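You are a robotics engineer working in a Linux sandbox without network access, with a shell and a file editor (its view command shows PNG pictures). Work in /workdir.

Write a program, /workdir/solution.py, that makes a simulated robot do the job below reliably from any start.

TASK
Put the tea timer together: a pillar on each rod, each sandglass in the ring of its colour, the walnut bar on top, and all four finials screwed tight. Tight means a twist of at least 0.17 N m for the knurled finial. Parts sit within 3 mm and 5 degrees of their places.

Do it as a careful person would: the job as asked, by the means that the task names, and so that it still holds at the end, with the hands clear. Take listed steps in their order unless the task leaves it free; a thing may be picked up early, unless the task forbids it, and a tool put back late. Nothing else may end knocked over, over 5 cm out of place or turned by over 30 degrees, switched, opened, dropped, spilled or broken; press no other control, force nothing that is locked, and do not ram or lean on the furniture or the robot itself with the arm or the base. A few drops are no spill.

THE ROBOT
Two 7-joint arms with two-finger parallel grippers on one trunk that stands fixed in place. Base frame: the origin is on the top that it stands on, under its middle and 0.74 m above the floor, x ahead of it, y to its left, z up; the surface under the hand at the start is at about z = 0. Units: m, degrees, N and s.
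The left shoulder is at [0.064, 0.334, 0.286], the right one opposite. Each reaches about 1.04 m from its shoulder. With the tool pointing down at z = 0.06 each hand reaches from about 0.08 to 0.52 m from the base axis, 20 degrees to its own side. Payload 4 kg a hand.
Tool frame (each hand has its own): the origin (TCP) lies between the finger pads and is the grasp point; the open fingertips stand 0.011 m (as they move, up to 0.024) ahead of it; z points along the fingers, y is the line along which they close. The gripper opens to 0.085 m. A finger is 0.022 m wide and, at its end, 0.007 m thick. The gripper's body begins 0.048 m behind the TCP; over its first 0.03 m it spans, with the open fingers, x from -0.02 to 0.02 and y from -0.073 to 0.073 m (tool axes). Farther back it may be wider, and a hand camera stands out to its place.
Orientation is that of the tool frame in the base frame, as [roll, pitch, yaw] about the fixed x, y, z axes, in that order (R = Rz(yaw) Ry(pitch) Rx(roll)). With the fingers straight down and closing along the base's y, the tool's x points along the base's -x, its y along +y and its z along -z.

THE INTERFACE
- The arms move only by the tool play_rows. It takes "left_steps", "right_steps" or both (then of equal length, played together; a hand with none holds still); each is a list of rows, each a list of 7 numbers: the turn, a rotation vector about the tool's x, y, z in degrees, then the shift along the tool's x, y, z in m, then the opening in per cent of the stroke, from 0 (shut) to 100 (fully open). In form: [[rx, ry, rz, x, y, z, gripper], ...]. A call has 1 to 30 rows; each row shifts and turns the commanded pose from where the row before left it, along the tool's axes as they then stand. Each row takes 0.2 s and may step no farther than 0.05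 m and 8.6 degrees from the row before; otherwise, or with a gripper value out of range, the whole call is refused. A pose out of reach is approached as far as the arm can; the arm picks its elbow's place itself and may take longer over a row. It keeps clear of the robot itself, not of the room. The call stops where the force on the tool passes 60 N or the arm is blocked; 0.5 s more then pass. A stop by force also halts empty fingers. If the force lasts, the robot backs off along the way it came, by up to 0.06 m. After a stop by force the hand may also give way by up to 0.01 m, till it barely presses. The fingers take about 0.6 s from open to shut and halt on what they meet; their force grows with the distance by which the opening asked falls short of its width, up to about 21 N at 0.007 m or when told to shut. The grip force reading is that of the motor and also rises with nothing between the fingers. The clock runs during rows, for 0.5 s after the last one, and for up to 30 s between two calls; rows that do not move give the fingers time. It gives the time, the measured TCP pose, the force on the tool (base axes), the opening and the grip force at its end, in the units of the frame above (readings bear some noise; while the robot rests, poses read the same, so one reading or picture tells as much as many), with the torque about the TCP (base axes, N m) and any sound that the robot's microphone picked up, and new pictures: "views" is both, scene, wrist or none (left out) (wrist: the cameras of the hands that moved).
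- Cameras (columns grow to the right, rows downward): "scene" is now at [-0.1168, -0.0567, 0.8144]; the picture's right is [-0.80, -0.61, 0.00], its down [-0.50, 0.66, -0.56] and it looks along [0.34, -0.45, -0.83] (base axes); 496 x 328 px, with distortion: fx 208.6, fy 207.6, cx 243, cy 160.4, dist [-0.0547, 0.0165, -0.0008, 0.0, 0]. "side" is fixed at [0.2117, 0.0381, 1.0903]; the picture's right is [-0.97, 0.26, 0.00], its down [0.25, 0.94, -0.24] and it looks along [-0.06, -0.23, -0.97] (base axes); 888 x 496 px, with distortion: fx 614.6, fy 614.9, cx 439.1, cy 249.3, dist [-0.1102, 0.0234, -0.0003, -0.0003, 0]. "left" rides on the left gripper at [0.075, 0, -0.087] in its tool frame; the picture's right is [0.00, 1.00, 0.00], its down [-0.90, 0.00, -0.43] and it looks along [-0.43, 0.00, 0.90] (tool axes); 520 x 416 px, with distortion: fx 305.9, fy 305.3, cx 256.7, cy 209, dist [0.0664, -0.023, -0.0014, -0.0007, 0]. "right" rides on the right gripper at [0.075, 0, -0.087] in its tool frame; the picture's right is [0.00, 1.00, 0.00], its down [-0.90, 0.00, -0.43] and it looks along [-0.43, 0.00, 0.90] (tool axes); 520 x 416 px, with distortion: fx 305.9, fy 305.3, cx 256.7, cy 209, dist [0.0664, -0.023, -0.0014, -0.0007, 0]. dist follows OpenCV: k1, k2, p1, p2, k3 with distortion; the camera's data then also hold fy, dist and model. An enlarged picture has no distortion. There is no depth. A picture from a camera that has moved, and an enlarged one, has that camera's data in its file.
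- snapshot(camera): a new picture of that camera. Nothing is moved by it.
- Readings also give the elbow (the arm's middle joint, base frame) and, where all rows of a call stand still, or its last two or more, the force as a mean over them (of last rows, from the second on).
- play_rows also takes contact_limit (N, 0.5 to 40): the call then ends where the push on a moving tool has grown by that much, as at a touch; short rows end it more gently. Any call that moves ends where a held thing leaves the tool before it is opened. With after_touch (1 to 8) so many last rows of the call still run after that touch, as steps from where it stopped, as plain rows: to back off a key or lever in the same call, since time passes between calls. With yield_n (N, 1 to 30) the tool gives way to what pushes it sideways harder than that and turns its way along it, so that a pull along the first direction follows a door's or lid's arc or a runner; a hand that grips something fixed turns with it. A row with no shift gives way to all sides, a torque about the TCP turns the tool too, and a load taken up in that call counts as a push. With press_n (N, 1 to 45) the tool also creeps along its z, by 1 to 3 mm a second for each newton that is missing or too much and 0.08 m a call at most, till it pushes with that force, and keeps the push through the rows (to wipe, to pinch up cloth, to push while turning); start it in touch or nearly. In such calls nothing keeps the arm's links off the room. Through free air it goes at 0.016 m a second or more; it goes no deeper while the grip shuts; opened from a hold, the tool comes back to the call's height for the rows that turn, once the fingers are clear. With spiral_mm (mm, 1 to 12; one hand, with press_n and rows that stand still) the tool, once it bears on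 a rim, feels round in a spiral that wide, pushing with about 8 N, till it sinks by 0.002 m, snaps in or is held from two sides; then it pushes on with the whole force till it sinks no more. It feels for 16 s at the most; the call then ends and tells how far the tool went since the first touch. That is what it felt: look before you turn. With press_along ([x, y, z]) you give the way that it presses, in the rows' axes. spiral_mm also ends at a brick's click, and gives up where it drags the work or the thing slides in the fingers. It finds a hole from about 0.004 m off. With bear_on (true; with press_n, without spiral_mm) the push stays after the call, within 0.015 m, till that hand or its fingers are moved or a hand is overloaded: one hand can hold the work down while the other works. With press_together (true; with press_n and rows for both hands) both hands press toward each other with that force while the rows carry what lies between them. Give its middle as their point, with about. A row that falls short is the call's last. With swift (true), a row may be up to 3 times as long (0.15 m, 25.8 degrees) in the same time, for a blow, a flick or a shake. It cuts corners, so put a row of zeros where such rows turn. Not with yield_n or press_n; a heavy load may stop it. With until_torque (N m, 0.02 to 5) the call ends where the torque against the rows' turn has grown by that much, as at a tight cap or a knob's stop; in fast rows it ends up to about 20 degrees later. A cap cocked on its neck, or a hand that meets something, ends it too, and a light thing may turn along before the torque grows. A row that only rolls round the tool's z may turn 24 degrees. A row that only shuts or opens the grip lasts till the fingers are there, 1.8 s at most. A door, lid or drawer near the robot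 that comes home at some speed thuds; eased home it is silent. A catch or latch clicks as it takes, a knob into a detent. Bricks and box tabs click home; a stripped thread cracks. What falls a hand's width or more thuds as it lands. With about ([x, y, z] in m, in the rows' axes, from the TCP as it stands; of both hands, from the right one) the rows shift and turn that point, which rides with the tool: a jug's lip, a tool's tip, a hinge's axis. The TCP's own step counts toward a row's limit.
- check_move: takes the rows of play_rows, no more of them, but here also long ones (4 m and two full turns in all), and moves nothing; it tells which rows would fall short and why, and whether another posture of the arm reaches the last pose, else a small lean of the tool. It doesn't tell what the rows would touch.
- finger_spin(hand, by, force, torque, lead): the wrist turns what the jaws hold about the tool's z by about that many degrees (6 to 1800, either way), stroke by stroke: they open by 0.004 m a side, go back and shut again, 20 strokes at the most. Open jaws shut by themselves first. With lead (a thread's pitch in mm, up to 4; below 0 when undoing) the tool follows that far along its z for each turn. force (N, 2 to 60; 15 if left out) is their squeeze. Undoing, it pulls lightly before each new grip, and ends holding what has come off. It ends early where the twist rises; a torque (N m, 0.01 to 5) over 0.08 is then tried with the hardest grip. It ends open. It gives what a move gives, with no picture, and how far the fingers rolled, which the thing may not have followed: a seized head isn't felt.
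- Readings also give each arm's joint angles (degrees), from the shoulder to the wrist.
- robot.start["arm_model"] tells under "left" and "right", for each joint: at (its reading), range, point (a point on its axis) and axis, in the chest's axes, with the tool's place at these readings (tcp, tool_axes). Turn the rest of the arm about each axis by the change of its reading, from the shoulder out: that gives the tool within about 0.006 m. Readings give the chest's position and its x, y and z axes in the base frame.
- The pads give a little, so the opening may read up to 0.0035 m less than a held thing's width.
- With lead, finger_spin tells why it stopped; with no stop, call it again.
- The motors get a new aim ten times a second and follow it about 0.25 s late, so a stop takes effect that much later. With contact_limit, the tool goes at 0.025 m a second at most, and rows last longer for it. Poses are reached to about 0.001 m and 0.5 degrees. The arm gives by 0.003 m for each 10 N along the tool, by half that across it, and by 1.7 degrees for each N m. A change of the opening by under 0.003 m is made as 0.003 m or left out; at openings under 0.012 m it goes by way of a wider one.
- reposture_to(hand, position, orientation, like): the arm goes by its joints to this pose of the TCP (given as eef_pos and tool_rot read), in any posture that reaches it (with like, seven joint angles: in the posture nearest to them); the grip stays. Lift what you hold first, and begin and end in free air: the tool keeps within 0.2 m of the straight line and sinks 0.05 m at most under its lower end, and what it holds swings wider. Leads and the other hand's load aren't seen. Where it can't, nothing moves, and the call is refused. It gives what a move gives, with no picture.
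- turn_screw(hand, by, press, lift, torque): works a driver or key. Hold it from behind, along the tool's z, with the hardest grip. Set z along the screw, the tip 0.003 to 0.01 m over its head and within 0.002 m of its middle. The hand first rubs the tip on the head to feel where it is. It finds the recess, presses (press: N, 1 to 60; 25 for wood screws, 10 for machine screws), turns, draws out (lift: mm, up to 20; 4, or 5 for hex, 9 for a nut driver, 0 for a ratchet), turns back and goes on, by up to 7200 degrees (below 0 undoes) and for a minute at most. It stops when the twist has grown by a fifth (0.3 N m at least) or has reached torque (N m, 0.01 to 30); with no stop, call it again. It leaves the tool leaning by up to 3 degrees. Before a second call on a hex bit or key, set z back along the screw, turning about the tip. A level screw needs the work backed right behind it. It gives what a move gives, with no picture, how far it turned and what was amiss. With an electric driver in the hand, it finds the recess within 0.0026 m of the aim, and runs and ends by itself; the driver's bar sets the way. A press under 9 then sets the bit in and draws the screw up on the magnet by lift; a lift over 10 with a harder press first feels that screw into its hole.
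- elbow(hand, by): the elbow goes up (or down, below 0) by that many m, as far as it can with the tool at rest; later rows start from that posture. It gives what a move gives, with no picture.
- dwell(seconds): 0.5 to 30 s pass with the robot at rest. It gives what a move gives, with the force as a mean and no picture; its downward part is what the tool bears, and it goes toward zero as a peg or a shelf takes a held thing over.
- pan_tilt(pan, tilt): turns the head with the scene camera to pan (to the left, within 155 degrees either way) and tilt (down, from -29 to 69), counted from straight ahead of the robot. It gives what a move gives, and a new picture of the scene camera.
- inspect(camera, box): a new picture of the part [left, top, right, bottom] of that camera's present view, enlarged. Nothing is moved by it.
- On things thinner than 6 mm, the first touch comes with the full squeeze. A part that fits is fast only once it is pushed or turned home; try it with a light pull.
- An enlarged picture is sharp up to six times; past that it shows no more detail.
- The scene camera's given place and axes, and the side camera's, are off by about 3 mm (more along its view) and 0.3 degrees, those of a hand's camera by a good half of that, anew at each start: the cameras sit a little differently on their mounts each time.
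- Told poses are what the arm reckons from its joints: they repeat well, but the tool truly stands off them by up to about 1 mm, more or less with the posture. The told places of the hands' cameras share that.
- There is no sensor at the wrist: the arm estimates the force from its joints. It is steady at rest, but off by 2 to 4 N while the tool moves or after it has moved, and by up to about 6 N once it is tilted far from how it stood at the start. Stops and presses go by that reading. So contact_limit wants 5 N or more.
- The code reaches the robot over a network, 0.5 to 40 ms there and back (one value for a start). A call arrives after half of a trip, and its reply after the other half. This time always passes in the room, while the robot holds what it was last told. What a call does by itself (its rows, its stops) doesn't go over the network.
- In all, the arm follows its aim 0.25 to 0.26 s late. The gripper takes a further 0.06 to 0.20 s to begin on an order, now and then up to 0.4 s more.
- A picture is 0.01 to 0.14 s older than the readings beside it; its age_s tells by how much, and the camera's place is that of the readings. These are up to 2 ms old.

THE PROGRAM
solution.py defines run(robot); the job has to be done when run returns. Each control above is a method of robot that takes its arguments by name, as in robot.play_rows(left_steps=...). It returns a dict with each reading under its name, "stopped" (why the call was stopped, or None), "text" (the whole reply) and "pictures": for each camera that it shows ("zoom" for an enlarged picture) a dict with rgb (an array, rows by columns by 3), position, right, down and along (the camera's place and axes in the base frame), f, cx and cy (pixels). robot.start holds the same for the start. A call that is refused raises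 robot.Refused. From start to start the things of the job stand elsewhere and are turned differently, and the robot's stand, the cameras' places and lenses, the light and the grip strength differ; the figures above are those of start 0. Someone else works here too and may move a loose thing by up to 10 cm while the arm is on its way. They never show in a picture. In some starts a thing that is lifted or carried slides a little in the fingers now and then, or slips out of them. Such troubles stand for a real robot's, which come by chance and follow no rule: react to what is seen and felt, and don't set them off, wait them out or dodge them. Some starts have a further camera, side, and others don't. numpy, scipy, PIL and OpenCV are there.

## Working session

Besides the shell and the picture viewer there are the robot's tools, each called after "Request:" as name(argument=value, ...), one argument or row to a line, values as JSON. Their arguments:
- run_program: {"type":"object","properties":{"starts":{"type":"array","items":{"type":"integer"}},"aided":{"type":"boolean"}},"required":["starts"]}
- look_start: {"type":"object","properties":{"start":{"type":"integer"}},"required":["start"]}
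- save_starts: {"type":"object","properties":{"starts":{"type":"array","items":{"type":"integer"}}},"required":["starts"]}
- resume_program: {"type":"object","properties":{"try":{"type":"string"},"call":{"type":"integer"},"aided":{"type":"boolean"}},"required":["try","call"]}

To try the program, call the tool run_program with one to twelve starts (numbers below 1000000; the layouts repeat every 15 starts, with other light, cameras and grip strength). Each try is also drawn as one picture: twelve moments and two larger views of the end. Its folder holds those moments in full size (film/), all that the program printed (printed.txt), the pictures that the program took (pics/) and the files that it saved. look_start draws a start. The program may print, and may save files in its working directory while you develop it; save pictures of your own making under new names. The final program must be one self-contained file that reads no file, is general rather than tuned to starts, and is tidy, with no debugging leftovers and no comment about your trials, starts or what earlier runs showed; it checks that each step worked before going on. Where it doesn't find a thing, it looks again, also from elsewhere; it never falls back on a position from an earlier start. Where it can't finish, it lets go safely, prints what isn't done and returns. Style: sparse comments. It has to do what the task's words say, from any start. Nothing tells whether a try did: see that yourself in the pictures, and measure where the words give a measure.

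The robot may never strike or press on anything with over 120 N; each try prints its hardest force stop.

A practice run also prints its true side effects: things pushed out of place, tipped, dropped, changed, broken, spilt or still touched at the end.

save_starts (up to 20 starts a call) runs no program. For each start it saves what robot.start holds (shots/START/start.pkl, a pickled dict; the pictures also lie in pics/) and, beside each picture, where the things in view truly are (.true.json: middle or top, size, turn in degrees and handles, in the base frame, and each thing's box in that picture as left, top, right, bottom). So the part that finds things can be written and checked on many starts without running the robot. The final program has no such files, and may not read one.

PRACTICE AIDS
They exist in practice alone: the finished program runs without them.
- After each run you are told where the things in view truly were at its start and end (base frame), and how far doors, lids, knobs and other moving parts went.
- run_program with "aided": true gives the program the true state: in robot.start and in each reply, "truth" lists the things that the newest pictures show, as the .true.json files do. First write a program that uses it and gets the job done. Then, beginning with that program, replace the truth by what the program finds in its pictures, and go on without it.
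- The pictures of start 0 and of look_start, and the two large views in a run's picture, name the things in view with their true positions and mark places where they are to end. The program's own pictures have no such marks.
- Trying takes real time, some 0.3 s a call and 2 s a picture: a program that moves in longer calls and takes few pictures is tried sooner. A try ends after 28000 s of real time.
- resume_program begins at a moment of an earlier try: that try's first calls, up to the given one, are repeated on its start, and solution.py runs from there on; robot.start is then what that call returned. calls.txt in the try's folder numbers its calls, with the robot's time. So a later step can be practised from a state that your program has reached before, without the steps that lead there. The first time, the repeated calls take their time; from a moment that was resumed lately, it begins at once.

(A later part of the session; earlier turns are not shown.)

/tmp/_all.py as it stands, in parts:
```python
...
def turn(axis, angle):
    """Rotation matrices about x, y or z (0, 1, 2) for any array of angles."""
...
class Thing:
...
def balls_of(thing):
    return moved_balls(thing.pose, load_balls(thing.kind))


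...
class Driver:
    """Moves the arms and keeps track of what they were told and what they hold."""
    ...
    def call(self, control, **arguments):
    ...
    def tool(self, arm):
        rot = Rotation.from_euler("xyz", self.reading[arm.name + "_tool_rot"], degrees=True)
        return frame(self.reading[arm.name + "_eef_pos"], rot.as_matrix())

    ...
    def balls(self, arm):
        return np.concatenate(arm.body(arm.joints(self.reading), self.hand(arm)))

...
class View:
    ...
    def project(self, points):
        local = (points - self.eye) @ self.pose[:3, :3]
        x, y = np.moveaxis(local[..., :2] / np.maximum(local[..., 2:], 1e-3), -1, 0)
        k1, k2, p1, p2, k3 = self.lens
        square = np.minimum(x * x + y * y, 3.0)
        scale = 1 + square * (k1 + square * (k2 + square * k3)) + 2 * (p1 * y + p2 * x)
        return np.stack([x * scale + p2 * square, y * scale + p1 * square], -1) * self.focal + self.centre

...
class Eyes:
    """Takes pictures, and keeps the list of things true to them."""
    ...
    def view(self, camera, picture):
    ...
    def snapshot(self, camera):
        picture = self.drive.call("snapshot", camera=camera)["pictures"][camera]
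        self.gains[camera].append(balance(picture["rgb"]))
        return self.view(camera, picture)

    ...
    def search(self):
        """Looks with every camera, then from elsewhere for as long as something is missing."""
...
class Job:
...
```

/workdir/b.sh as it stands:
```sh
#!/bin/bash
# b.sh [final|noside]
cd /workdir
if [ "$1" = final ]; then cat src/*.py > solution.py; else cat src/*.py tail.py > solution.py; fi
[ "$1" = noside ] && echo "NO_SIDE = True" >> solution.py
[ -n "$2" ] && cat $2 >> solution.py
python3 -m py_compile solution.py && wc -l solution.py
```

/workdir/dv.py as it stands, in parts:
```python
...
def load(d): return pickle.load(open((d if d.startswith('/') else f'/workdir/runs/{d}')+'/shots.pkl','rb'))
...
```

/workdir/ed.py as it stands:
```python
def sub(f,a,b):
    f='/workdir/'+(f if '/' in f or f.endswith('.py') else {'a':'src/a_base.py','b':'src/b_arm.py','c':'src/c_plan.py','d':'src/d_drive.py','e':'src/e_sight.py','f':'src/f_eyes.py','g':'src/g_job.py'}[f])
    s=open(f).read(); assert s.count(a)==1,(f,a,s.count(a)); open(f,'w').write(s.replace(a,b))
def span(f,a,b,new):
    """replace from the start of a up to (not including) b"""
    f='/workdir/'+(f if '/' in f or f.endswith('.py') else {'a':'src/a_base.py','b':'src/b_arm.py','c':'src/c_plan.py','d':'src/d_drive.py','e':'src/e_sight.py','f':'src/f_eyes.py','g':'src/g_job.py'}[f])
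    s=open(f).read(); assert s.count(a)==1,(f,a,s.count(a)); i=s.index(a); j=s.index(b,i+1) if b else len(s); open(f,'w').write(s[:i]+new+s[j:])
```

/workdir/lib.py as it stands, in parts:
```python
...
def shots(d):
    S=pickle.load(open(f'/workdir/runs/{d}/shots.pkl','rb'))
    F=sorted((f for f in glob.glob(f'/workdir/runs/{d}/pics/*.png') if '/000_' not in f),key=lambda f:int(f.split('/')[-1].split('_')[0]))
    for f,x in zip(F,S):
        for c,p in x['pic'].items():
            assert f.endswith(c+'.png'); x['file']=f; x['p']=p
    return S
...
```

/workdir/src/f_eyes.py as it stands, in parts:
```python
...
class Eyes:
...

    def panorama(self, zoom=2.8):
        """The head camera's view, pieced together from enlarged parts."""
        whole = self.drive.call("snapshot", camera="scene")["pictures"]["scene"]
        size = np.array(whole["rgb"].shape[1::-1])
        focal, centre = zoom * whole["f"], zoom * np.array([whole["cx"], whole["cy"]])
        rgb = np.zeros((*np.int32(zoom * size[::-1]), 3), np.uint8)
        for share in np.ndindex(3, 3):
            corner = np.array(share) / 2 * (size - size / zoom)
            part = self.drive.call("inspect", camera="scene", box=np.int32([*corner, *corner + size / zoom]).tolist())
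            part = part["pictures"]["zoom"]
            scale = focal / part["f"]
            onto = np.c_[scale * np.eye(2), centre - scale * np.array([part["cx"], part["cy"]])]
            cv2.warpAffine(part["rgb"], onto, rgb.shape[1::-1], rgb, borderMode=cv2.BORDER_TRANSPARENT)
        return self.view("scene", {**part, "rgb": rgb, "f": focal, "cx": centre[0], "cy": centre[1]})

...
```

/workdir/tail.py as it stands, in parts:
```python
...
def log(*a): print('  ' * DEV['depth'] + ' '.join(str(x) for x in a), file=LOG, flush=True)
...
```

View /workdir/pics/a.png

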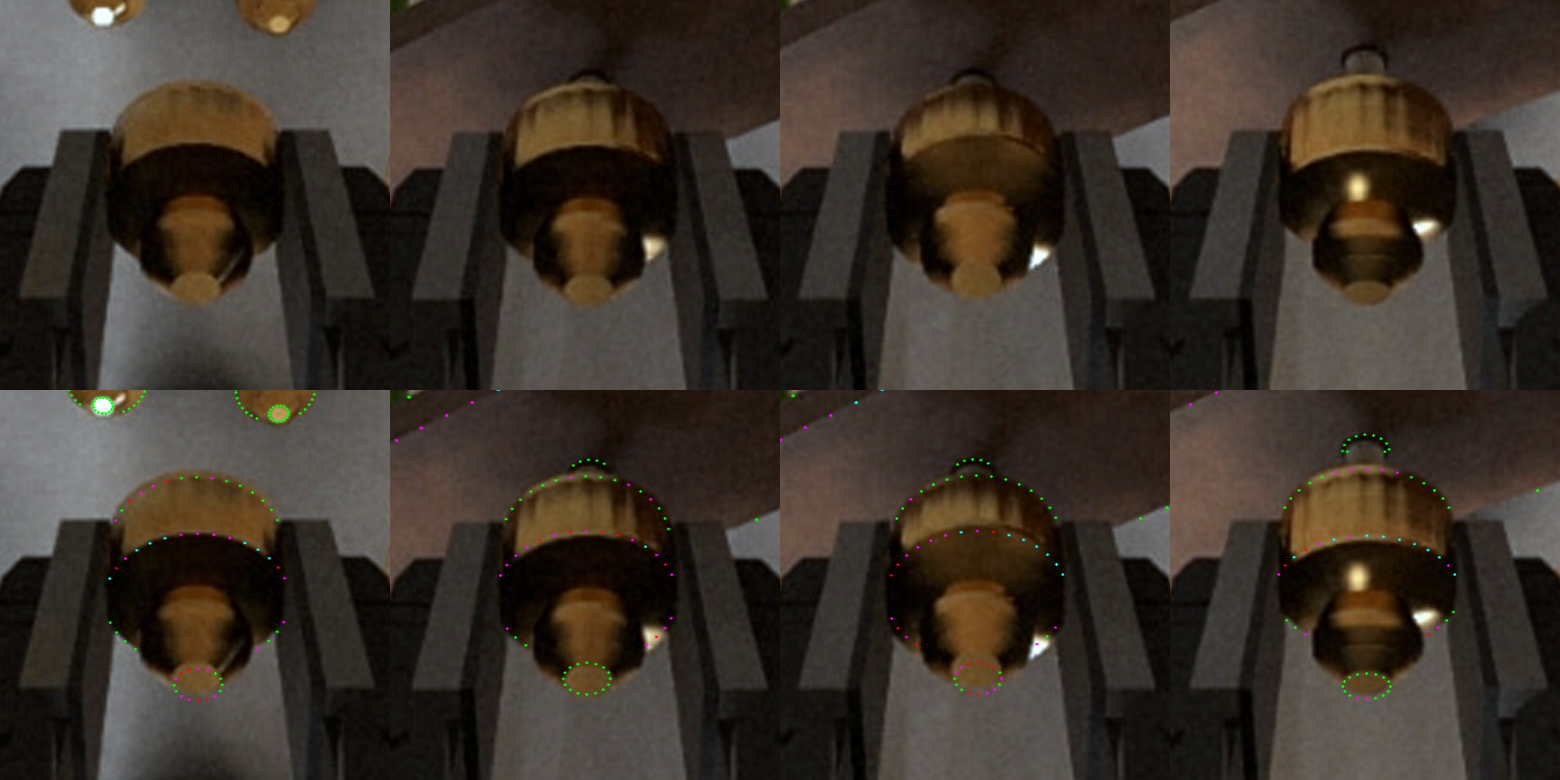

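```bash
cd /workdir && cat src/e_sight.py | sed -n 1,290p
```

```text
# ---------------------------------------------------------------- pictures

# The least and greatest hue in degrees, and the saturations at which a colour begins and is full.
HUES = {"red": (-35, 18, 0.12, 0.3), "walnut": (16, 50, 0.12, 0.28), "wood": (46, 88, 0.09, 0.2),
        "brass": (48, 86, 0.36, 0.56), "yellow": (72, 108, 0.16, 0.4), "green": (114, 180, 0.1, 0.28)}
GREY = 128.0


def tint(colours, hue):
    """How surely balanced colours have a hue, from 0 to 1."""
    red, green, blue = np.moveaxis(np.log(np.maximum(colours, 0) + 4), -1, 0)
    saturation = np.hypot(red - green, green - blue)
    if hue in HUES:
        low, high, pale, full = HUES[hue]
        angle = np.degrees(np.arctan2(green - blue, red - green))
        return ramp(angle, low - 5, low + 5) * ramp(angle, high + 5, high - 5) * ramp(saturation, pale, full)
    return ramp(np.abs(green - np.log(GREY) + 0.33), 0.72, 0.62) * ramp(saturation, 0.2, 0.13)


def balance(rgb):
    """The gains that make the picture's commonest pale colour, the table's, a plain grey."""
    colours = cv2.blur(np.float32(rgb), (5, 5))[::4, ::4].reshape(-1, 3)
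    colours = colours[(colours.min(1) > 45) & (colours.max(1) < 235)]
    chroma = -np.diff(np.log(colours), axis=1)
    bins = np.arange(-0.3, 0.5, 0.01)
    counts = np.histogram2d(*chroma.T, [bins, bins], weights=np.exp(-(chroma ** 2).sum(1) / 0.05))[0]
    peak = np.unravel_index(ndimage.gaussian_filter(counts, 1.5).argmax(), counts.shape)
    return GREY / np.median(colours[np.abs(chroma - bins[list(peak)]).max(1) < 0.04], axis=0)


def camera_pose(picture):
    return frame(picture["position"], np.stack([picture[key] for key in ("right", "down", "along")], 1))


def sample(image, pixels):
    pixels = np.float32(pixels)
    flat = pixels.reshape(-1, 2)
    flat = np.resize(flat, (len(flat) // 1000 + 1, 1000, 2))
    values = cv2.remap(image, flat, None, cv2.INTER_LINEAR, borderMode=cv2.BORDER_REPLICATE)
    return values.reshape((-1,) + image.shape[2:])[:pixels[..., 0].size].reshape(pixels.shape[:-1] + image.shape[2:])


def crossed(solid, eye, points, margin):
    """Whether the lines of sight to the points pass through a solid."""
    into, half = solid
    start, half = apply(into, eye), half + margin
    way = apply(into, points) - start
    flat = slice(-1 if len(half) == 2 else -3, None)
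    with np.errstate(all="ignore"):
        a, b = [(side * half[flat] - start[flat]) / way[:, flat] for side in (-1, 1)]
        near, far = np.minimum(a, b).max(1), np.maximum(a, b).min(1)
        if len(half) == 2:
            square, toward = (way[:, :2] ** 2).sum(1), -way[:, :2] @ start[:2]
            root = np.sqrt(toward ** 2 - square * (start[:2] @ start[:2] - half[0] ** 2))
            near, far = np.maximum(near, (toward - root) / square), np.minimum(far, (toward + root) / square)
    return (near < far) & (far > 0) & (near < 1 - 0.003 / np.linalg.norm(way, axis=1))


def hand_solids(tool, gap):
    """What the gripper hides from its own camera."""
    tip = fingertips(gap)
    parts = [((0.023, 0.008, 0.04), 0.004, tip - 0.04), ((0.026, 0.012, 0.04), 0.012, tip - 0.058),
             ((0.036, 0.030, 0.04), 0.014, tip - 0.082)]
    solids = [box(tool @ frame((0, side * (gap / 2 + out), 0)), size, foot)
              for size, out, foot in parts for side in (-1, 1)]
    return solids + [box(tool, (0.04, 0.146, 0.03), -0.078)]


class View:
    """A picture with its camera, and the parts of the robot that stand in its way."""

    def __init__(self, picture, balls, solids, gain=1.0, correction=np.eye(4)):
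        self.rgb = np.float32(picture["rgb"] * gain)
        self.told = camera_pose(picture)
        self.pose = self.told @ correction
        self.focal = np.array([picture["f"], picture.get("fy", picture["f"])])
        self.centre = np.array([picture["cx"], picture["cy"]])
        self.size = np.array(self.rgb.shape[1::-1])
        self.lens = picture.get("dist", np.zeros(5))
        self.balls, self.solids, self.tints = balls, solids, {}

    @property
    def eye(self):
        return self.pose[:3, 3]

    def project(self, points):
        local = (points - self.eye) @ self.pose[:3, :3]
        x, y = np.moveaxis(local[..., :2] / np.maximum(local[..., 2:], 1e-3), -1, 0)
        k1, k2, p1, p2, k3 = self.lens
        square = np.minimum(x * x + y * y, 3.0)
        scale = 1 + square * (k1 + square * (k2 + square * k3)) + 2 * (p1 * y + p2 * x)
        return np.stack([x * scale + p2 * square, y * scale + p1 * square], -1) * self.focal + self.centre

    def frames(self, points, border=3):
        pixels = self.project(points)
        ahead = (points - self.eye) @ self.pose[:3, 2] > 0.02
        return ahead & (pixels > border).all(-1) & (pixels < self.size - 1 - border).all(-1)

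    def sees(self, points, solids=(), own=()):
        seen = self.frames(points)
        points = points[seen]
        reach = np.linalg.norm(points - self.eye, axis=1, keepdims=True)
        balls = self.balls[:, :3] - self.eye
        along = np.float32((points - self.eye) / reach) @ np.float32(balls.T)
        passing = (along ** 2 > (balls ** 2).sum(1) - self.balls[:, 3] ** 2) & (along > 0) & (along < reach)
        hidden = passing.any(1)
        for group, margin in ((self.solids, 0.0005), (solids, 0.001), (own, -0.0005)):
            for solid in group:
                hidden |= crossed(solid, self.eye, points, margin)
        seen[seen] = ~hidden
        return seen

    def tinted(self, hue):
        if hue not in self.tints:
            self.tints[hue] = np.float32(tint(cv2.GaussianBlur(self.rgb, (0, 0), 0.7), hue))
        return self.tints[hue]


# ---------------------------------------------------------------- fitting edges

def edge_rows(hue, points, tangent, face, other, outward=None):
    """Points on an edge with its direction, the two faces that meet there, and the way out of its colour."""
    columns = np.broadcast_arrays(points, tangent, face, other, face + other if outward is None else outward)
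    return hue, np.stack(columns, -2).reshape(-1, 5, 3)


def circle_edges(hue, at, radius, face=UP, side=1):
    out, along = spokes(int(12 + 1500 * radius))
    return [edge_rows(hue, at + radius * out, along, face, face, side * out)]


def lathe_edges(hue, profile, x=0.0):
    """The rims and flanks of a turned shape, given by its radii and heights from the foot up."""
    profile = np.array([(0, profile[0][1]), *profile, (0, profile[-1][1])])
    faces, rows = unit(np.diff(profile, axis=0)[:, ::-1] * [1, -1]), []
    for (radius, z), *pair in zip(profile[1:-1], faces, faces[1:]):
        out, along = spokes(int(12 + 2000 * radius))
        rows.append(edge_rows(hue, (x, 0, z) + radius * out, along, *(a * out + b * UP for a, b in pair)))
    out = spokes(60)[0][:, None]
    for low, high, (a, b) in zip(profile, profile[1:], faces):
        if high[1] - low[1] > 0.003:
            radii, heights = np.linspace(low, high, 4 + int((high[1] - low[1]) / 0.005))[1:-1].T[..., None]
            facets = [a * out @ turn(2, side * np.pi / 60) + b * UP for side in (-1, 1)]
            rows.append(edge_rows(hue, (x, 0, 0) + radii * out + heights * UP, a * UP - b * out, *facets))
    return rows


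def box_edges(hue, size):
    half, axes, rows = np.array(size) / 2, np.eye(3), []
    for i, j, k in ((0, 1, 2), (1, 2, 0), (2, 0, 1)):
        steps = np.linspace(-half[i], half[i], 3 + int(size[i] / 0.005))[1:-1, None] * axes[i] + half[2] * UP
        rows += [edge_rows(hue, steps + (a + b) * half, axes[i], a, b)
                 for a in (axes[j], -axes[j]) for b in (axes[k], -axes[k])]
    return rows


@cache
def edges_of(kind, colour, upright):
    height, radius = HEIGHT.get(kind), WIDTH.get(kind, 0) / 2
    if kind == "pillar":
        rows = lathe_edges("brass", [(radius, 0), (radius, height)])
        rows += circle_edges("hole", height * UP, BORE) + circle_edges("hole", 0 * UP, BORE, -UP)
    elif kind == "glass":
        cap = [(radius - BEVEL, 0), (radius, BEVEL), (radius, CAP)]
        rows = lathe_edges(colour, cap) + lathe_edges(colour, [(out, height - z) for out, z in cap[::-1]])
    elif kind == "finial" and upright:
        rows = lathe_edges("brass", [(radius, 0), (radius, DRUM)]) + circle_edges("any", height * UP, 0.003)
    elif kind == "finial":
        rows = lathe_edges("brass", [(radius, 0), (radius, DRUM), *KNOB]) + circle_edges("hole", 0 * UP, 0.003, -UP)
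    elif kind == "bar":
        rows = box_edges("walnut", BAR)
        rows += [row for x in RODS for row in circle_edges("hole", (x, 0, height), BAR_HOLE)]
    elif kind == "holder":
        rows = box_edges("wood", HOLDER)
        rows += [row for x in SOCKETS for row in circle_edges("any", (x, 0, HOLDER[2]), 0.0095)]
    else:
        rows = box_edges("any", SLAB)
        rows += [row for x in RODS for row in lathe_edges("any", [(0.003, SLAB[2]), (0.003, 0.132)], x)]
        for hue, x in RINGS.items():
            rows += circle_edges(hue, (x, 0, SLAB[2]), RING_RADIUS)
            rows += circle_edges(hue, (x, 0, SLAB[2]), RING_BORE, side=-1)
        if colour == "walnut":
            rows += [(hue, part + np.outer([1, 0, 0, 0, 0], BAR_SEAT * UP)) for hue, part in box_edges(colour, BAR)]
    return np.concatenate([[hue] * len(part) for hue, part in rows]), np.concatenate([part for _, part in rows])


class Match:
    """The edges of a thing that a view should show, and the likely edges of the picture near them."""

    def __init__(self, view, thing, solids, reach):
        hues, rows = edges_of(thing.kind, thing.colour, thing.upright)
        toward = apply(inverse(thing.pose), view.eye) - rows[:, 0]
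        facing = (rows[:, 2:4] * toward[:, None]).sum(-1) > 0
        marking = (rows[:, 2] == rows[:, 3]).all(-1)
        crease = facing.all(1) & ~marking
        shown = facing.any(1) & (~crease | (np.abs(rows[:, 2] * rows[:, 3]).sum(-1) < 0.5))
        points = apply(thing.pose, rows[:, 0])
        shown[shown] = ~np.any([crossed(own, view.eye, points[shown], -0.0005) for own in solids_of(thing)], 0)
        self.view, self.whole = view, max((shown & ~crease).sum(), 1)
        shown[shown] = view.sees(points[shown], solids)
        hues, rows, points, self.crease = hues[shown], rows[shown], points[shown], crease[shown]
        self.hues, self.points, self.pixels = hues, rows[:, 0], view.project(points)
        along, out = [view.project(points + 1e-4 * rows[:, k] @ thing.pose[:3, :3].T) - self.pixels for k in (1, 4)]
        self.normals = unit(along[:, ::-1] * [1, -1])
        self.normals *= np.where((self.normals * out).sum(1, keepdims=True) < 0, -1, 1)
        self.scale = view.focal[0] / max(np.linalg.norm(thing.middle - view.eye), 0.08)
        self.reach = max(reach * self.scale, 2.5)
        self.offsets, self.merits = self.edges()

    def edges(self):
        steps = np.arange(-np.ceil(self.reach) - 4, np.ceil(self.reach) + 4.1, 0.5)
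        line = self.pixels[:, None] + steps[:, None] * self.normals[:, None]
        beside = self.normals[:, None, ::-1] * [1, -1]
        colours = np.mean([sample(self.view.rgb, line + k * beside) for k in (-1, 0, 1)], 0)
        slope = ndimage.gaussian_filter1d(colours, 1.4, axis=1, order=1) * 2
        strength = np.linalg.norm(slope, axis=-1) / np.sqrt(ndimage.uniform_filter1d(colours.mean(-1), 9, axis=1) + 10)
        inner, outer = np.roll(colours, 4, axis=1), np.roll(colours, -4, axis=1)
        fits = np.ones(strength.shape)
        for hue in set(self.hues) - {"any"}:
            k = self.hues == hue
            if hue == "hole":
                fits[k] = slope[k].sum(-1) > 0
            else:
                fits[k] = 0.25 + 0.75 * tint(inner[k], hue) * (1 - 0.6 * tint(outer[k], hue) * ~self.crease[k, None])
        before, after = np.roll(strength, 1, axis=1), np.roll(strength, -1, axis=1)
        peak = (strength > before) & (strength >= after) & (np.abs(steps) <= self.reach)
        merits = peak * fits * ramp(strength, 0.15, 0.9)
        offsets = steps + 0.25 * (before - after) / np.minimum(before + after - 2 * strength, -1e-6)
        best = np.argsort(-merits, axis=1)[:, :5]
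        return np.take_along_axis(offsets, best, 1), np.take_along_axis(merits, best, 1)

    def moved(self, pose):
        """How far the thing's edges go along their normals if it takes another pose."""
        return ((self.view.project(apply(pose, self.points)) - self.pixels) * self.normals).sum(1)

    def pull(self, moved, blur):
        """The offset that each edge is drawn to, and how firmly."""
        weights = self.merits * np.exp(-0.5 * ((self.offsets - moved[:, None]) / blur) ** 2)
        total = weights.sum(1)
        return (weights * self.offsets).sum(1) / (total + 1e-9), total / (total + 0.3)

    def support(self):
        """The merit of the picture's edge at each outline point."""
        blur = max(0.9, 0.0005 * self.scale)
        return (self.merits * np.exp(-0.5 * (self.offsets / blur) ** 2)).max(1, initial=0)[~self.crease]


def adjust(views, placed, solids, spread, reach):
    """The step, of about the given spread, for which placed(view, step) lies on each view's edges."""
    step, spread = np.zeros(len(spread)), np.array(spread) + 1e-7
    for share in (1.0, 0.4, 0.1):
        matches = [Match(view, placed(view, step), solids, share * reach) for view in views]
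        slopes = [np.stack([match.moved(placed(match.view, step + 1e-4 * axis).pose) / 1e-4
                            for axis in np.eye(len(step))], 1) for match in matches]
        change = np.zeros(len(step))
        for sharpness in (0.7, 0.55, 0.4, 0.3, 0.22, 0.22):
            system, drive = np.diag(spread ** -2.0), -step / spread ** 2
            for match, slope in zip(matches, slopes):
                blur = max(sharpness * match.reach, 0.7)
                offsets, weights = match.pull(slope @ change, blur)
                weights = weights / (blur + 0.3) ** 2
                system, drive = system + slope.T * weights @ slope, drive + slope.T @ (weights * offsets)
            change = np.linalg.solve(system, drive)
        step = step + change
    return step


def rated(view, thing, solids):
    """The thing with the share of its outline that is in sight, and how well the picture bears that out."""
    support = (match := Match(view, thing, solids, 0)).support()
    return replace(thing, seen=len(support) / match.whole, score=support.sum() / (len(support) + 5))


def fit(view, thing, solids, spread, reach, pivot=None):
    """The thing laid on the picture's edges; it may shift and turn by about spread in the pivot's axes."""
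    pivot = frame(thing.middle) if pivot is None else pivot

    def placed(_, step):
        return replace(thing, pose=pivot @ nudge(step) @ inverse(pivot) @ thing.pose)

    return rated(view, placed(view, adjust([view], placed, solids, spread, reach)), solids)


# ---------------------------------------------------------------- finding things

def grid(low, high, step):
    x, y = np.meshgrid(np.arange(low[0], high[0], step), np.arange(low[1], high[1], step), indexing="ij")
    return np.stack([x, y, 0 * x], -1)
```

```bash
cd /workdir && cat > t35.py <<'E'
# believed vs true place of held things
from dv import *
import glob,os
for d in sorted(glob.glob('runs/02[36]_*')):
    if not os.path.exists(d+'/shots.pkl'): continue
    S=load(d[5:]); prev=None; line=[]; big=False
    for i,x in enumerate(S+[dict(held={},camera='')]):
        h=x['held'].get(x['camera'])
        if not h:
            if line and big: print(d[5:],' | '.join(line))
            line=[];big=False; continue
        kind,col,g=h; tool=x['tools'][x['camera']]; t=Thing(kind,tool@g,col)
        T=[u for u in x['truth'] if {'glass':'sandglass','bar':'top bar','pillar':'brass pillar'}.get(kind,kind) in u['name']]
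        u=min(T,key=lambda u:np.linalg.norm(t.middle-u['centre']),default=None)
        if not u or np.linalg.norm(t.middle-u['centre'])>.04: continue
        if not line: g0=g; line=[f'{kind} v{i} lean {np.degrees(np.arccos(-tool[2,2])):.0f}']; last=None
        R=turn(2,np.arctan2(tool[1,1],tool[0,1])+np.pi/2)
        t0=Thing(kind,tool@g0,col); tr=(u['centre']-t0.middle)@R*1e3; be=(t.middle-t0.middle)@R*1e3
        cur=np.r_[tr,be]
        if last is None or np.abs(cur-last).max()>1.2: line.append(f"v{i} T {tr[0]:.0f},{tr[2]:.0f},{u['tilt']:.0f}° B {be[0]:.1f},{be[2]:.1f}"); last=cur
        big|=np.abs(tr[[0,2]]).max()>2.5 or np.abs(be[2])>1.2
E
python3 t35.py | cut -c1-260
```

```text
023_start30 pillar v12 lean 0 | v12 T 1,-1,0° B 0.0,0.0 | v15 T 1,-1,0° B -0.7,-1.6
023_start30 pillar v19 lean 0 | v19 T 1,-1,0° B 0.0,0.0 | v20 T 0,0,0° B -0.8,-1.4
023_start30 pillar v26 lean 0 | v26 T 0,-1,0° B 0.0,0.0 | v27 T -0,-1,0° B -0.8,-1.7
023_start30 glass v54 lean 20 | v54 T -1,-0,0° B 0.0,0.0 | v55 T -1,-0,1° B -1.0,-1.4
023_start31 pillar v15 lean 0 | v15 T 1,0,0° B 0.0,0.0 | v17 T 0,-1,0° B 0.2,-0.0 | v18 T 0,-0,0° B -0.6,-2.5
023_start32 pillar v20 lean 0 | v20 T 1,-1,0° B 0.0,0.0 | v21 T 1,-0,0° B -0.7,-1.5
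023_start32 glass v55 lean 40 | v55 T 0,-0,0° B 0.0,0.0 | v56 T 1,-0,2° B -5.0,-3.1 | v59 T 0,0,3° B -2.5,0.0 | v60 T 2,0,4° B -2.5,0.1
023_start33 glass v48 lean 10 | v48 T -0,-9,2° B 0.0,0.0 | v49 T 0,-9,0° B -1.2,-10.5
023_start33 finial v80 lean 10 | v80 T 1,-0,0° B 0.0,0.0 | v81 T 1,1,1° B -0.0,0.0 | v83 T 1,1,1° B -3.1,-1.7
023_start34 pillar v12 lean 0 | v12 T 1,-2,0° B 0.0,0.0 | v13 T 1,-2,0° B -0.8,-2.6
023_start35 pillar v12 lean 0 | v12 T 1,-0,0° B 0.0,0.0 | v13 T 1,-1,0° B -0.8,-1.5 | v15 T 0,-0,1° B -1.5,-3.5
023_start35 pillar v27 lean 0 | v27 T 0,-1,0° B 0.0,0.0 | v28 T -0,-1,0° B -0.9,-1.5
023_start35 glass v41 lean 0 | v41 T 1,-0,0° B 0.0,0.0 | v42 T -0,0,0° B -0.4,-1.4
023_start35 finial v85 lean 0 | v85 T 1,0,0° B 0.0,0.0 | v86 T 1,0,1° B -0.3,-1.3
023_start35 finial v101 lean 0 | v101 T 2,0,0° B 0.0,0.0 | v102 T 2,0,0° B -0.3,-1.4
023_start36 glass v48 lean 20 | v48 T 0,0,0° B 0.0,0.0 | v51 T 1,0,0° B -0.1,-1.9
023_start37 finial v71 lean 0 | v71 T 1,1,0° B 0.0,0.0 | v74 T 1,-0,1° B -1.0,-1.6
023_start38 pillar v20 lean 0 | v20 T 0,-1,0° B 0.0,0.0 | v23 T 1,-1,0° B -0.2,-1.4
023_start39 pillar v12 lean 0 | v12 T -0,-1,0° B 0.0,0.0 | v13 T 0,-2,1° B -0.0,-0.0 | v15 T 0,-2,1° B -1.0,-4.3
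023_start39 finial v88 lean 20 | v88 T 0,-0,0° B 0.0,0.0 | v89 T 0,-2,2° B -0.0,0.0 | v91 T 0,-2,1° B -0.1,-2.0
023_start40 pillar v19 lean 0 | v19 T -1,-1,0° B 0.0,0.0 | v20 T 0,-3,0° B -0.7,-1.6 | v22 T 0,-3,0° B -1.5,-4.4
023_start40 pillar v33 lean 0 | v33 T -0,-0,0° B 0.0,0.0 | v34 T 0,-3,1° B -0.1,-0.0 | v36 T 1,-3,1° B -1.0,-3.8 | v37 T 0,-2,3° B -1.6,-5.5
023_start40 finial v96 lean 20 | v96 T 1,0,0° B 0.0,0.0 | v97 T 1,-2,2° B -0.0,0.0 | v99 T 1,-2,1° B -0.1,-2.4
023_start41 pillar v58 lean 0 | v58 T 0,-0,0° B 0.0,0.0 | v61 T 0,-1,1° B -0.3,-1.6
023_start41 finial v124 lean 10 | v124 T 1,0,0° B 0.0,0.0 | v127 T 1,-0,2° B -3.2,-1.8
026_start60 finial v76 lean 10 | v76 T 2,-0,0° B 0.0,0.0
026_start60 finial v93 lean 20 | v93 T 2,-1,0° B 0.0,0.0
026_start62 finial v79 lean 10 | v79 T 1,0,0° B 0.0,0.0 | v80 T 2,0,1° B -1.3,-1.9
026_start62 finial v96 lean 20 | v96 T 1,1,0° B 0.0,0.0 | v97 T 0,0,2° B 0.6,1.3
026_start63 pillar v21 lean 0 | v21 T -0,-0,0° B 0.0,0.0 | v22 T -0,-1,1° B -0.1,0.0 | v24 T -0,-1,1° B -1.1,-2.4
026_start63 pillar v36 lean 10 | v36 T -1,-2,0° B 0.0,0.0 | v37 T -1,-2,0° B -0.9,-2.0
026_start63 glass v57 lean 10 | v57 T -1,-0,0° B 0.0,0.0 | v58 T -1,0,0° B -0.9,-1.6
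026_start63 bar v67 lean 10 | v67 T -0,0,0° B 0.0,0.0 | v68 T -0,-6,1° B -0.0,0.0 | v70 T 0,-6,0° B 0.8,-5.1
026_start63 finial v90 lean 10 | v90 T 0,-0,0° B 0.0,0.0 | v93 T 0,-0,1° B -2.7,-1.5
026_start63 finial v99 lean 20 | v99 T 0,-0,0° B 0.0,0.0 | v102 T 2,-1,0° B -0.2,-1.2
026_start68 pillar v32 lean 10 | v32 T 0,-1,0° B 0.0,0.0 | v35 T 1,-0,1° B -0.5,-1.3
026_start69 pillar v11 lean 0 | v11 T -1,-29,0° B 0.0,0.0 | v12 T 4,-29,8° B -0.1,-0.0 | v14 T 7,-29,13° B -1.1,-9.9 | v16 T 8,-28,15° B -1.0,-21.5 | v18 T 8,-28,14° B -0.6,-27.5 | v21 T 6,-29,10° B -6.9,-37.9
026_start69 pillar v33 lean 0 | v33 T -24,-4,90° B 0.0,0.0
026_start69 pillar v62 lean 0 | v62 T 1,-1,1° B 0.0,0.0 | v63 T 2,-2,0° B -0.4,-3.1/workdir/t35.py:16: RuntimeWarning: invalid value encountered in arccos
  if not line: g0=g; line=[f'{kind} v{i} lean {np.degrees(np.arccos(-tool[2,2])):.0f}']; last=None
```

```bash
cd /workdir && grep -h -A4 "spiral_mm" runs/02[2-6]_*/log.txt | grep -E "spiral_mm|lowered" | sed -E 's/^ *[0-9]+ play_rows (.) [0-9.]+ \[[^]]*\] (\[[^]]*\]).*gap ([0-9.]+) gf ([0-9.]+) \{[^}]*\}/\1 \2 \3 \4/' | cut -c1-330 | head -n 60
```

```text
l [-179.4, 27.9, -74.6] 0.0278 37.8 ['the left tool went since the first touch: [-0.0017, 0.0028, -0.0054]', 'stopped in row 3 (left hand): it sank and bears again, or is held from two sides; the commanded pose is now the measured one'] 
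    lowered -0.00043563230907213424 [-0.   0.3 -0.4]
r [-179.2, 36.5, -53.1] 0.0267 38.0 ['the right tool went since the first touch: [-0.0017, -0.0005, -0.0003]'] 
    lowered 0.0048743083090456996 [-0.6  0.6  4.9]
r [179.6, -3.2, -15.1] 0.0249 31.7 ['the right tool went since the first touch: [-0.0004, 0.0008, -0.0039]', 'stopped in row 3 (right hand): it sank and bears again, or is held from two sides; the commanded pose is now the measured one'] 
    lowered -0.0005012778573309229 [-0.  -0.  -0.5]
r [179.8, -3.6, -52.9] 0.0249 20.4 ['the right tool went since the first touch: [-0.0015, 0.0007, -0.0047]', 'stopped in row 3 (right hand): it sank and bears again, or is held from two sides; the commanded pose is now the measured one'] 
    lowered -0.0023154059541589944 [-0.  -0.1 -2.3]
r [179.9, -1.4, -7.4] 0.0248 40.2 ['the right tool went since the first touch: [-0.0006, 0.0004, -0.004]', 'stopped in row 3 (right hand): it sank and bears again, or is held from two sides; the commanded pose is now the measured one'] 
    lowered -0.0020513843091980732 [-0.  -0.  -2.1]
l [179.9, -1.6, -74.9] 0.0247 37.9 ['the left tool went since the first touch: [0.0003, 0.0056, -0.0052]', 'stopped in row 3 (left hand): it sank and bears again, or is held from two sides; the commanded pose is now the measured one'] 
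    lowered -0.0012148790906672535 [-0.  -0.  -1.2]
l [179.6, -2.1, -75.8] 0.0159 38.9 ['the left tool went since the first touch: [-0.0003, 0.0025, -0.0004]'] 
    lowered -0.0044441363502328995 [-0.  -0.2 -4.4]
r [180.0, -1.9, -15.2] 0.0248 42.2 ['the right tool went since the first touch: [-0.0009, 0.0006, -0.0037]', 'stopped in row 3 (right hand): it sank and bears again, or is held from two sides; the commanded pose is now the measured one'] 
    lowered -0.00019787935764337128 [ 0.1 -0.  -0.2]
r [179.8, -1.9, -22.6] 0.0248 40.4 ['the right tool went since the first touch: [-0.0004, 0.001, -0.0036]', 'stopped in row 3 (right hand): it sank and bears again, or is held from two sides; the commanded pose is now the measured one'] 
    lowered -0.0008816155198985154 [-0.  -0.  -0.9]
r [-177.9, 47.2, 122.1] 0.016 42.9 ['the right tool went since the first touch: [0.0016, 0.0024, -0.0105]', 'stopped in row 3 (right hand): it sank and bears again, or is held from two sides; the commanded pose is now the measured one'] 
    lowered 0.09663442491233265 [ 0.1 -0.3 96.6]
r [-179.4, 44.9, 119.6] 0.016 43.0 ['the right tool went since the first touch: [0.0015, 0.0008, -0.0103]', 'stopped in row 3 (right hand): it sank and bears again, or is held from two sides; the commanded pose is now the measured one'] 
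    lowered 0.09661749302141283 [ 0.1 -0.2 96.6]
r [179.3, 43.7, 120.0] 0.016 43.1 ['the right tool went since the first touch: [0.0011, -0.0037, -0.0129]', 'stopped in row 3 (right hand): it sank and bears again, or is held from two sides; the commanded pose is now the measured one'] 
    lowered 0.09345102871735525 [-0.1 -0.5 93.5]
l [179.0, 38.3, 58.6] 0.016 42.7 ['the left tool went since the first touch: [-0.0011, -0.0021, -0.0018]'] 
    lowered 0.10566297512757089 [ -1.7   0.6 105.7]
l [-178.8, 40.2, 61.0] 0.016 42.7 ['the left tool went since the first touch: [0.0004, -0.0006, -0.08]'] 
    lowered -0.0026596498014937464 [-0.4  0.2 -2.7]
l [179.1, 9.6, -22.9] 0.016 37.8 ['the left tool went since the first touch: [-0.0004, 0.0, -0.0012]'] 
    lowered 0.0003219748647541043 [-0.5 -0.1  0.3]
l [179.5, -0.9, -75.2] 0.016 41.5 ['the left tool went since the first touch: [-0.0003, 0.0021, -0.0001]', 'stopped in row 3 (left hand): it sank and bears again, or is held from two sides; the commanded pose is now the measured one'] 
    lowered -0.0031825376264860705 [-0.3 -0.5 -3.2]
r [180.0, 28.2, -44.9] 0.0272 41.9 ['the right tool went since the first touch: [-0.0034, 0.0027, -0.0055]', 'stopped in row 3 (right hand): it sank and bears again, or is held from two sides; the commanded pose is now the measured one'] 
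    lowered -0.0003633133491716539 [-0.  -0.1 -0.4]
l [-179.8, -46.8, -158.0] 0.016 28.8 ['the left tool went since the first touch: [-0.0001, -0.0003, -0.08]'] 
    lowered -0.0015261294618010013 [-0.8  0.1 -1.5]
r [179.2, 4.7, -30.5] 0.0248 25.6 ['the right tool went since the first touch: [-0.0007, 0.0007, -0.0044]', 'stopped in row 3 (right hand): it sank and bears again, or is held from two sides; the commanded pose is now the measured one'] 
    lowered -0.0015649287752104168 [-0.1 -0.  -1.6]
r [179.9, 4.7, -30.0] 0.0248 26.8 ['the right tool went since the first touch: [-0.004, 0.0017, -0.0055]', 'stopped in row 3 (right hand): it sank and bears again, or is held from two sides; the commanded pose is now the measured one'] 
    lowered -0.0037074770301328275 [-0.2  0.1 -3.7]
r [179.9, 18.1, 90.0] 0.0276 40.0 ['the right tool went since the first touch: [-0.0001, -0.0037, -0.0054]', 'stopped in row 3 (right hand): it sank and bears again, or is held from two sides; the commanded pose is now the measured one'] 
    lowered -0.0009472775137744915 [-0.3 -0.6 -0.9]
l [-179.9, -2.5, -75.2] 0.0248 40.3 ['the left tool went since the first touch: [-0.0001, 0.0005, -0.0001]', 'stopped in row 3 (left hand): it sank and bears again, or is held from two sides; the commanded pose is now the measured one'] 
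    lowered -0.0008566532880370792 [ 0.1 -0.3 -0.9]
l [-179.9, -11.7, -74.9] 0.0248 39.7 ['the left tool went since the first touch: [0.0019, 0.0035, -0.0052]', 'stopped in row 3 (left hand): it sank and bears again, or is held from two sides; the commanded pose is now the measured one'] 
    lowered -0.00026871791376956167 [-0.  -0.1 -0.3]
r [179.1, 0.4, 74.7] 0.016 27.7 ['the right tool went since the first touch: [-0.0005, 0.0036, -0.034]', 'stopped in row 3 (right hand): it sank and bears again, or is held from two sides; the commanded pose is now the measured one'] 
    lowered -0.004696712605761433 [ 0.1  0.3 -4.7]
```

```bash
cd /workdir && cat > t36.py <<'E'
# first-attempt jams by kind and lean
import glob,re,sys,collections,numpy as np
from scipy.spatial.transform import Rotation as R
st=collections.defaultdict(list)
for f in sorted(sum((glob.glob(f'runs/{p}_*/log.txt') for p in sys.argv[1:]),[])):
    kind=None
    for l in open(f):
        m=re.search(r'> put\((\w+), slot\((\w+)',l)
        if m: arm,kind=m.groups(); first=True
        m=re.search(r'play_rows . [\d.]+ \[.*?\] \[(.*?)\]',l)
        if m: rot=eval(m[1])
        m=re.search(r'lowered (\S+)',l)
        if m and kind and first:
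            first=False; lean=np.degrees(np.arccos(min(1,-R.from_euler('xyz',rot,degrees=True).as_matrix()[2,2])))
            st[kind,arm,int(round(lean/10)*10)].append(float(m[1])*1e3)
for k,v in sorted(st.items()):
    v=np.array(v); ok=v[v<1.5]; print(k,len(v),'jams',(v>=1.5).sum(),v[v>=1.5].round(1),'seated',ok.mean().round(1) if len(ok) else '',ok.std().round(1) if len(ok) else '')
E
python3 t36.py 022 023 026
```

```text
('bar', 'left', 0) 7 jams 1 [1.6] seated -0.6 0.1
('bar', 'right', 10) 9 jams 0 [] seated -0.4 0.2
('bar', 'right', 20) 1 jams 0 [] seated -0.2 0.0
('finial', 'left', 0) 11 jams 4 [2.7 4.1 3.5 4.2] seated -0.1 0.3
('finial', 'left', 10) 8 jams 1 [4.8] seated 0.0 0.4
('finial', 'left', 20) 4 jams 0 [] seated 0.2 0.4
('finial', 'right', 0) 11 jams 4 [3.6 4.8 2.  4.6] seated -0.1 1.0
('finial', 'right', 10) 20 jams 5 [2.9 3.4 4.6 2.5 2.7] seated -0.2 0.6
('finial', 'right', 20) 9 jams 0 [] seated 0.1 0.6
('finial', 'right', 30) 1 jams 0 [] seated 0.7 0.0
('finial', 'right', 40) 4 jams 0 [] seated 0.3 0.1
('finial', 'right', 50) 1 jams 1 [4.3] seated  
('glass', 'left', 0) 15 jams 0 [] seated -0.6 0.4
('glass', 'left', 10) 3 jams 0 [] seated -1.1 0.7
('glass', 'left', 20) 6 jams 0 [] seated -1.0 0.9
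('glass', 'left', 30) 3 jams 1 [5.] seated -0.5 0.3
('glass', 'left', 40) 2 jams 0 [] seated -0.1 0.0
('glass', 'right', 0) 6 jams 0 [] seated -0.7 0.1
('glass', 'right', 10) 11 jams 0 [] seated -0.4 0.4
('glass', 'right', 20) 3 jams 2 [4.8 4.5] seated -0.7 0.0
('glass', 'right', 40) 2 jams 1 [5.4] seated 0.1 0.0
('pillar', 'left', 0) 19 jams 2 [71.9 36.7] seated -0.7 0.7
('pillar', 'left', 10) 7 jams 0 [] seated 0.1 0.6
('pillar', 'right', 0) 30 jams 1 [32.4] seated -0.7 0.9
('pillar', 'right', 10) 13 jams 0 [] seated -0.1 0.5
('pillar', 'right', 30) 3 jams 0 [] seated 0.1 0.1
('pillar', 'right', 60) 1 jams 0 [] seated -0.1 0.0
```

```bash
cd /workdir && python3 - <<'E'
from ed import *
sub('f','''    def panorama(self, zoom=2.8):''','''    def close_up(self, camera, view, balls):
        """An enlarged picture of the part of the camera's view that the balls are in."""
        pixels = view.project(balls[:, :3])
        radii = view.focal[0] * balls[:, 3:] / np.linalg.norm(balls[:, :3] - view.eye, axis=1, keepdims=True)
        corners = np.clip([(pixels - radii).min(0), (pixels + radii).max(0)], 0, view.size)
        return self.view(camera, self.drive.call("inspect", camera=camera, box=np.int32(corners).ravel().tolist())["pictures"]["zoom"])

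    def panorama(self, zoom=2.8):''')
E
cat > x4.py <<'E'

# ---- DEV: record enlarged pictures of held things; no screwing
_gauge2, _release, _width = Eyes.gauge, Driver.release, Driver.check_width
def zoomed(eyes, arm, t, v, tag):
    old, DEV['tag'] = DEV['tag'], tag
    b = balls_of(t) + [0, 0, 0, 0.008]
    if t.kind != 'bar': eyes.close_up(arm.name, v, np.concatenate([b, b - [0, 0, 0.015, 0]]))
    DEV['tag'] = old
def gauge(s, arm, v):
    DEV['eyes'] = s; zoomed(s, arm, s.drive.held[arm][0], v, 'z' + DEV['tag']); return _gauge2(s, arm, v)
def release(d, arm, gap):
    if arm in d.held: zoomed(DEV['eyes'], arm, d.held[arm][0], DEV['eyes'].snapshot(arm.name), 'zseat')
    _release(d, arm, gap)
def screw(s, slot): slot.done = True
Eyes.gauge, Driver.release, Job.screw = gauge, release, screw
E
./b.sh dev x4.py
```

```text
2281 solution.py
```

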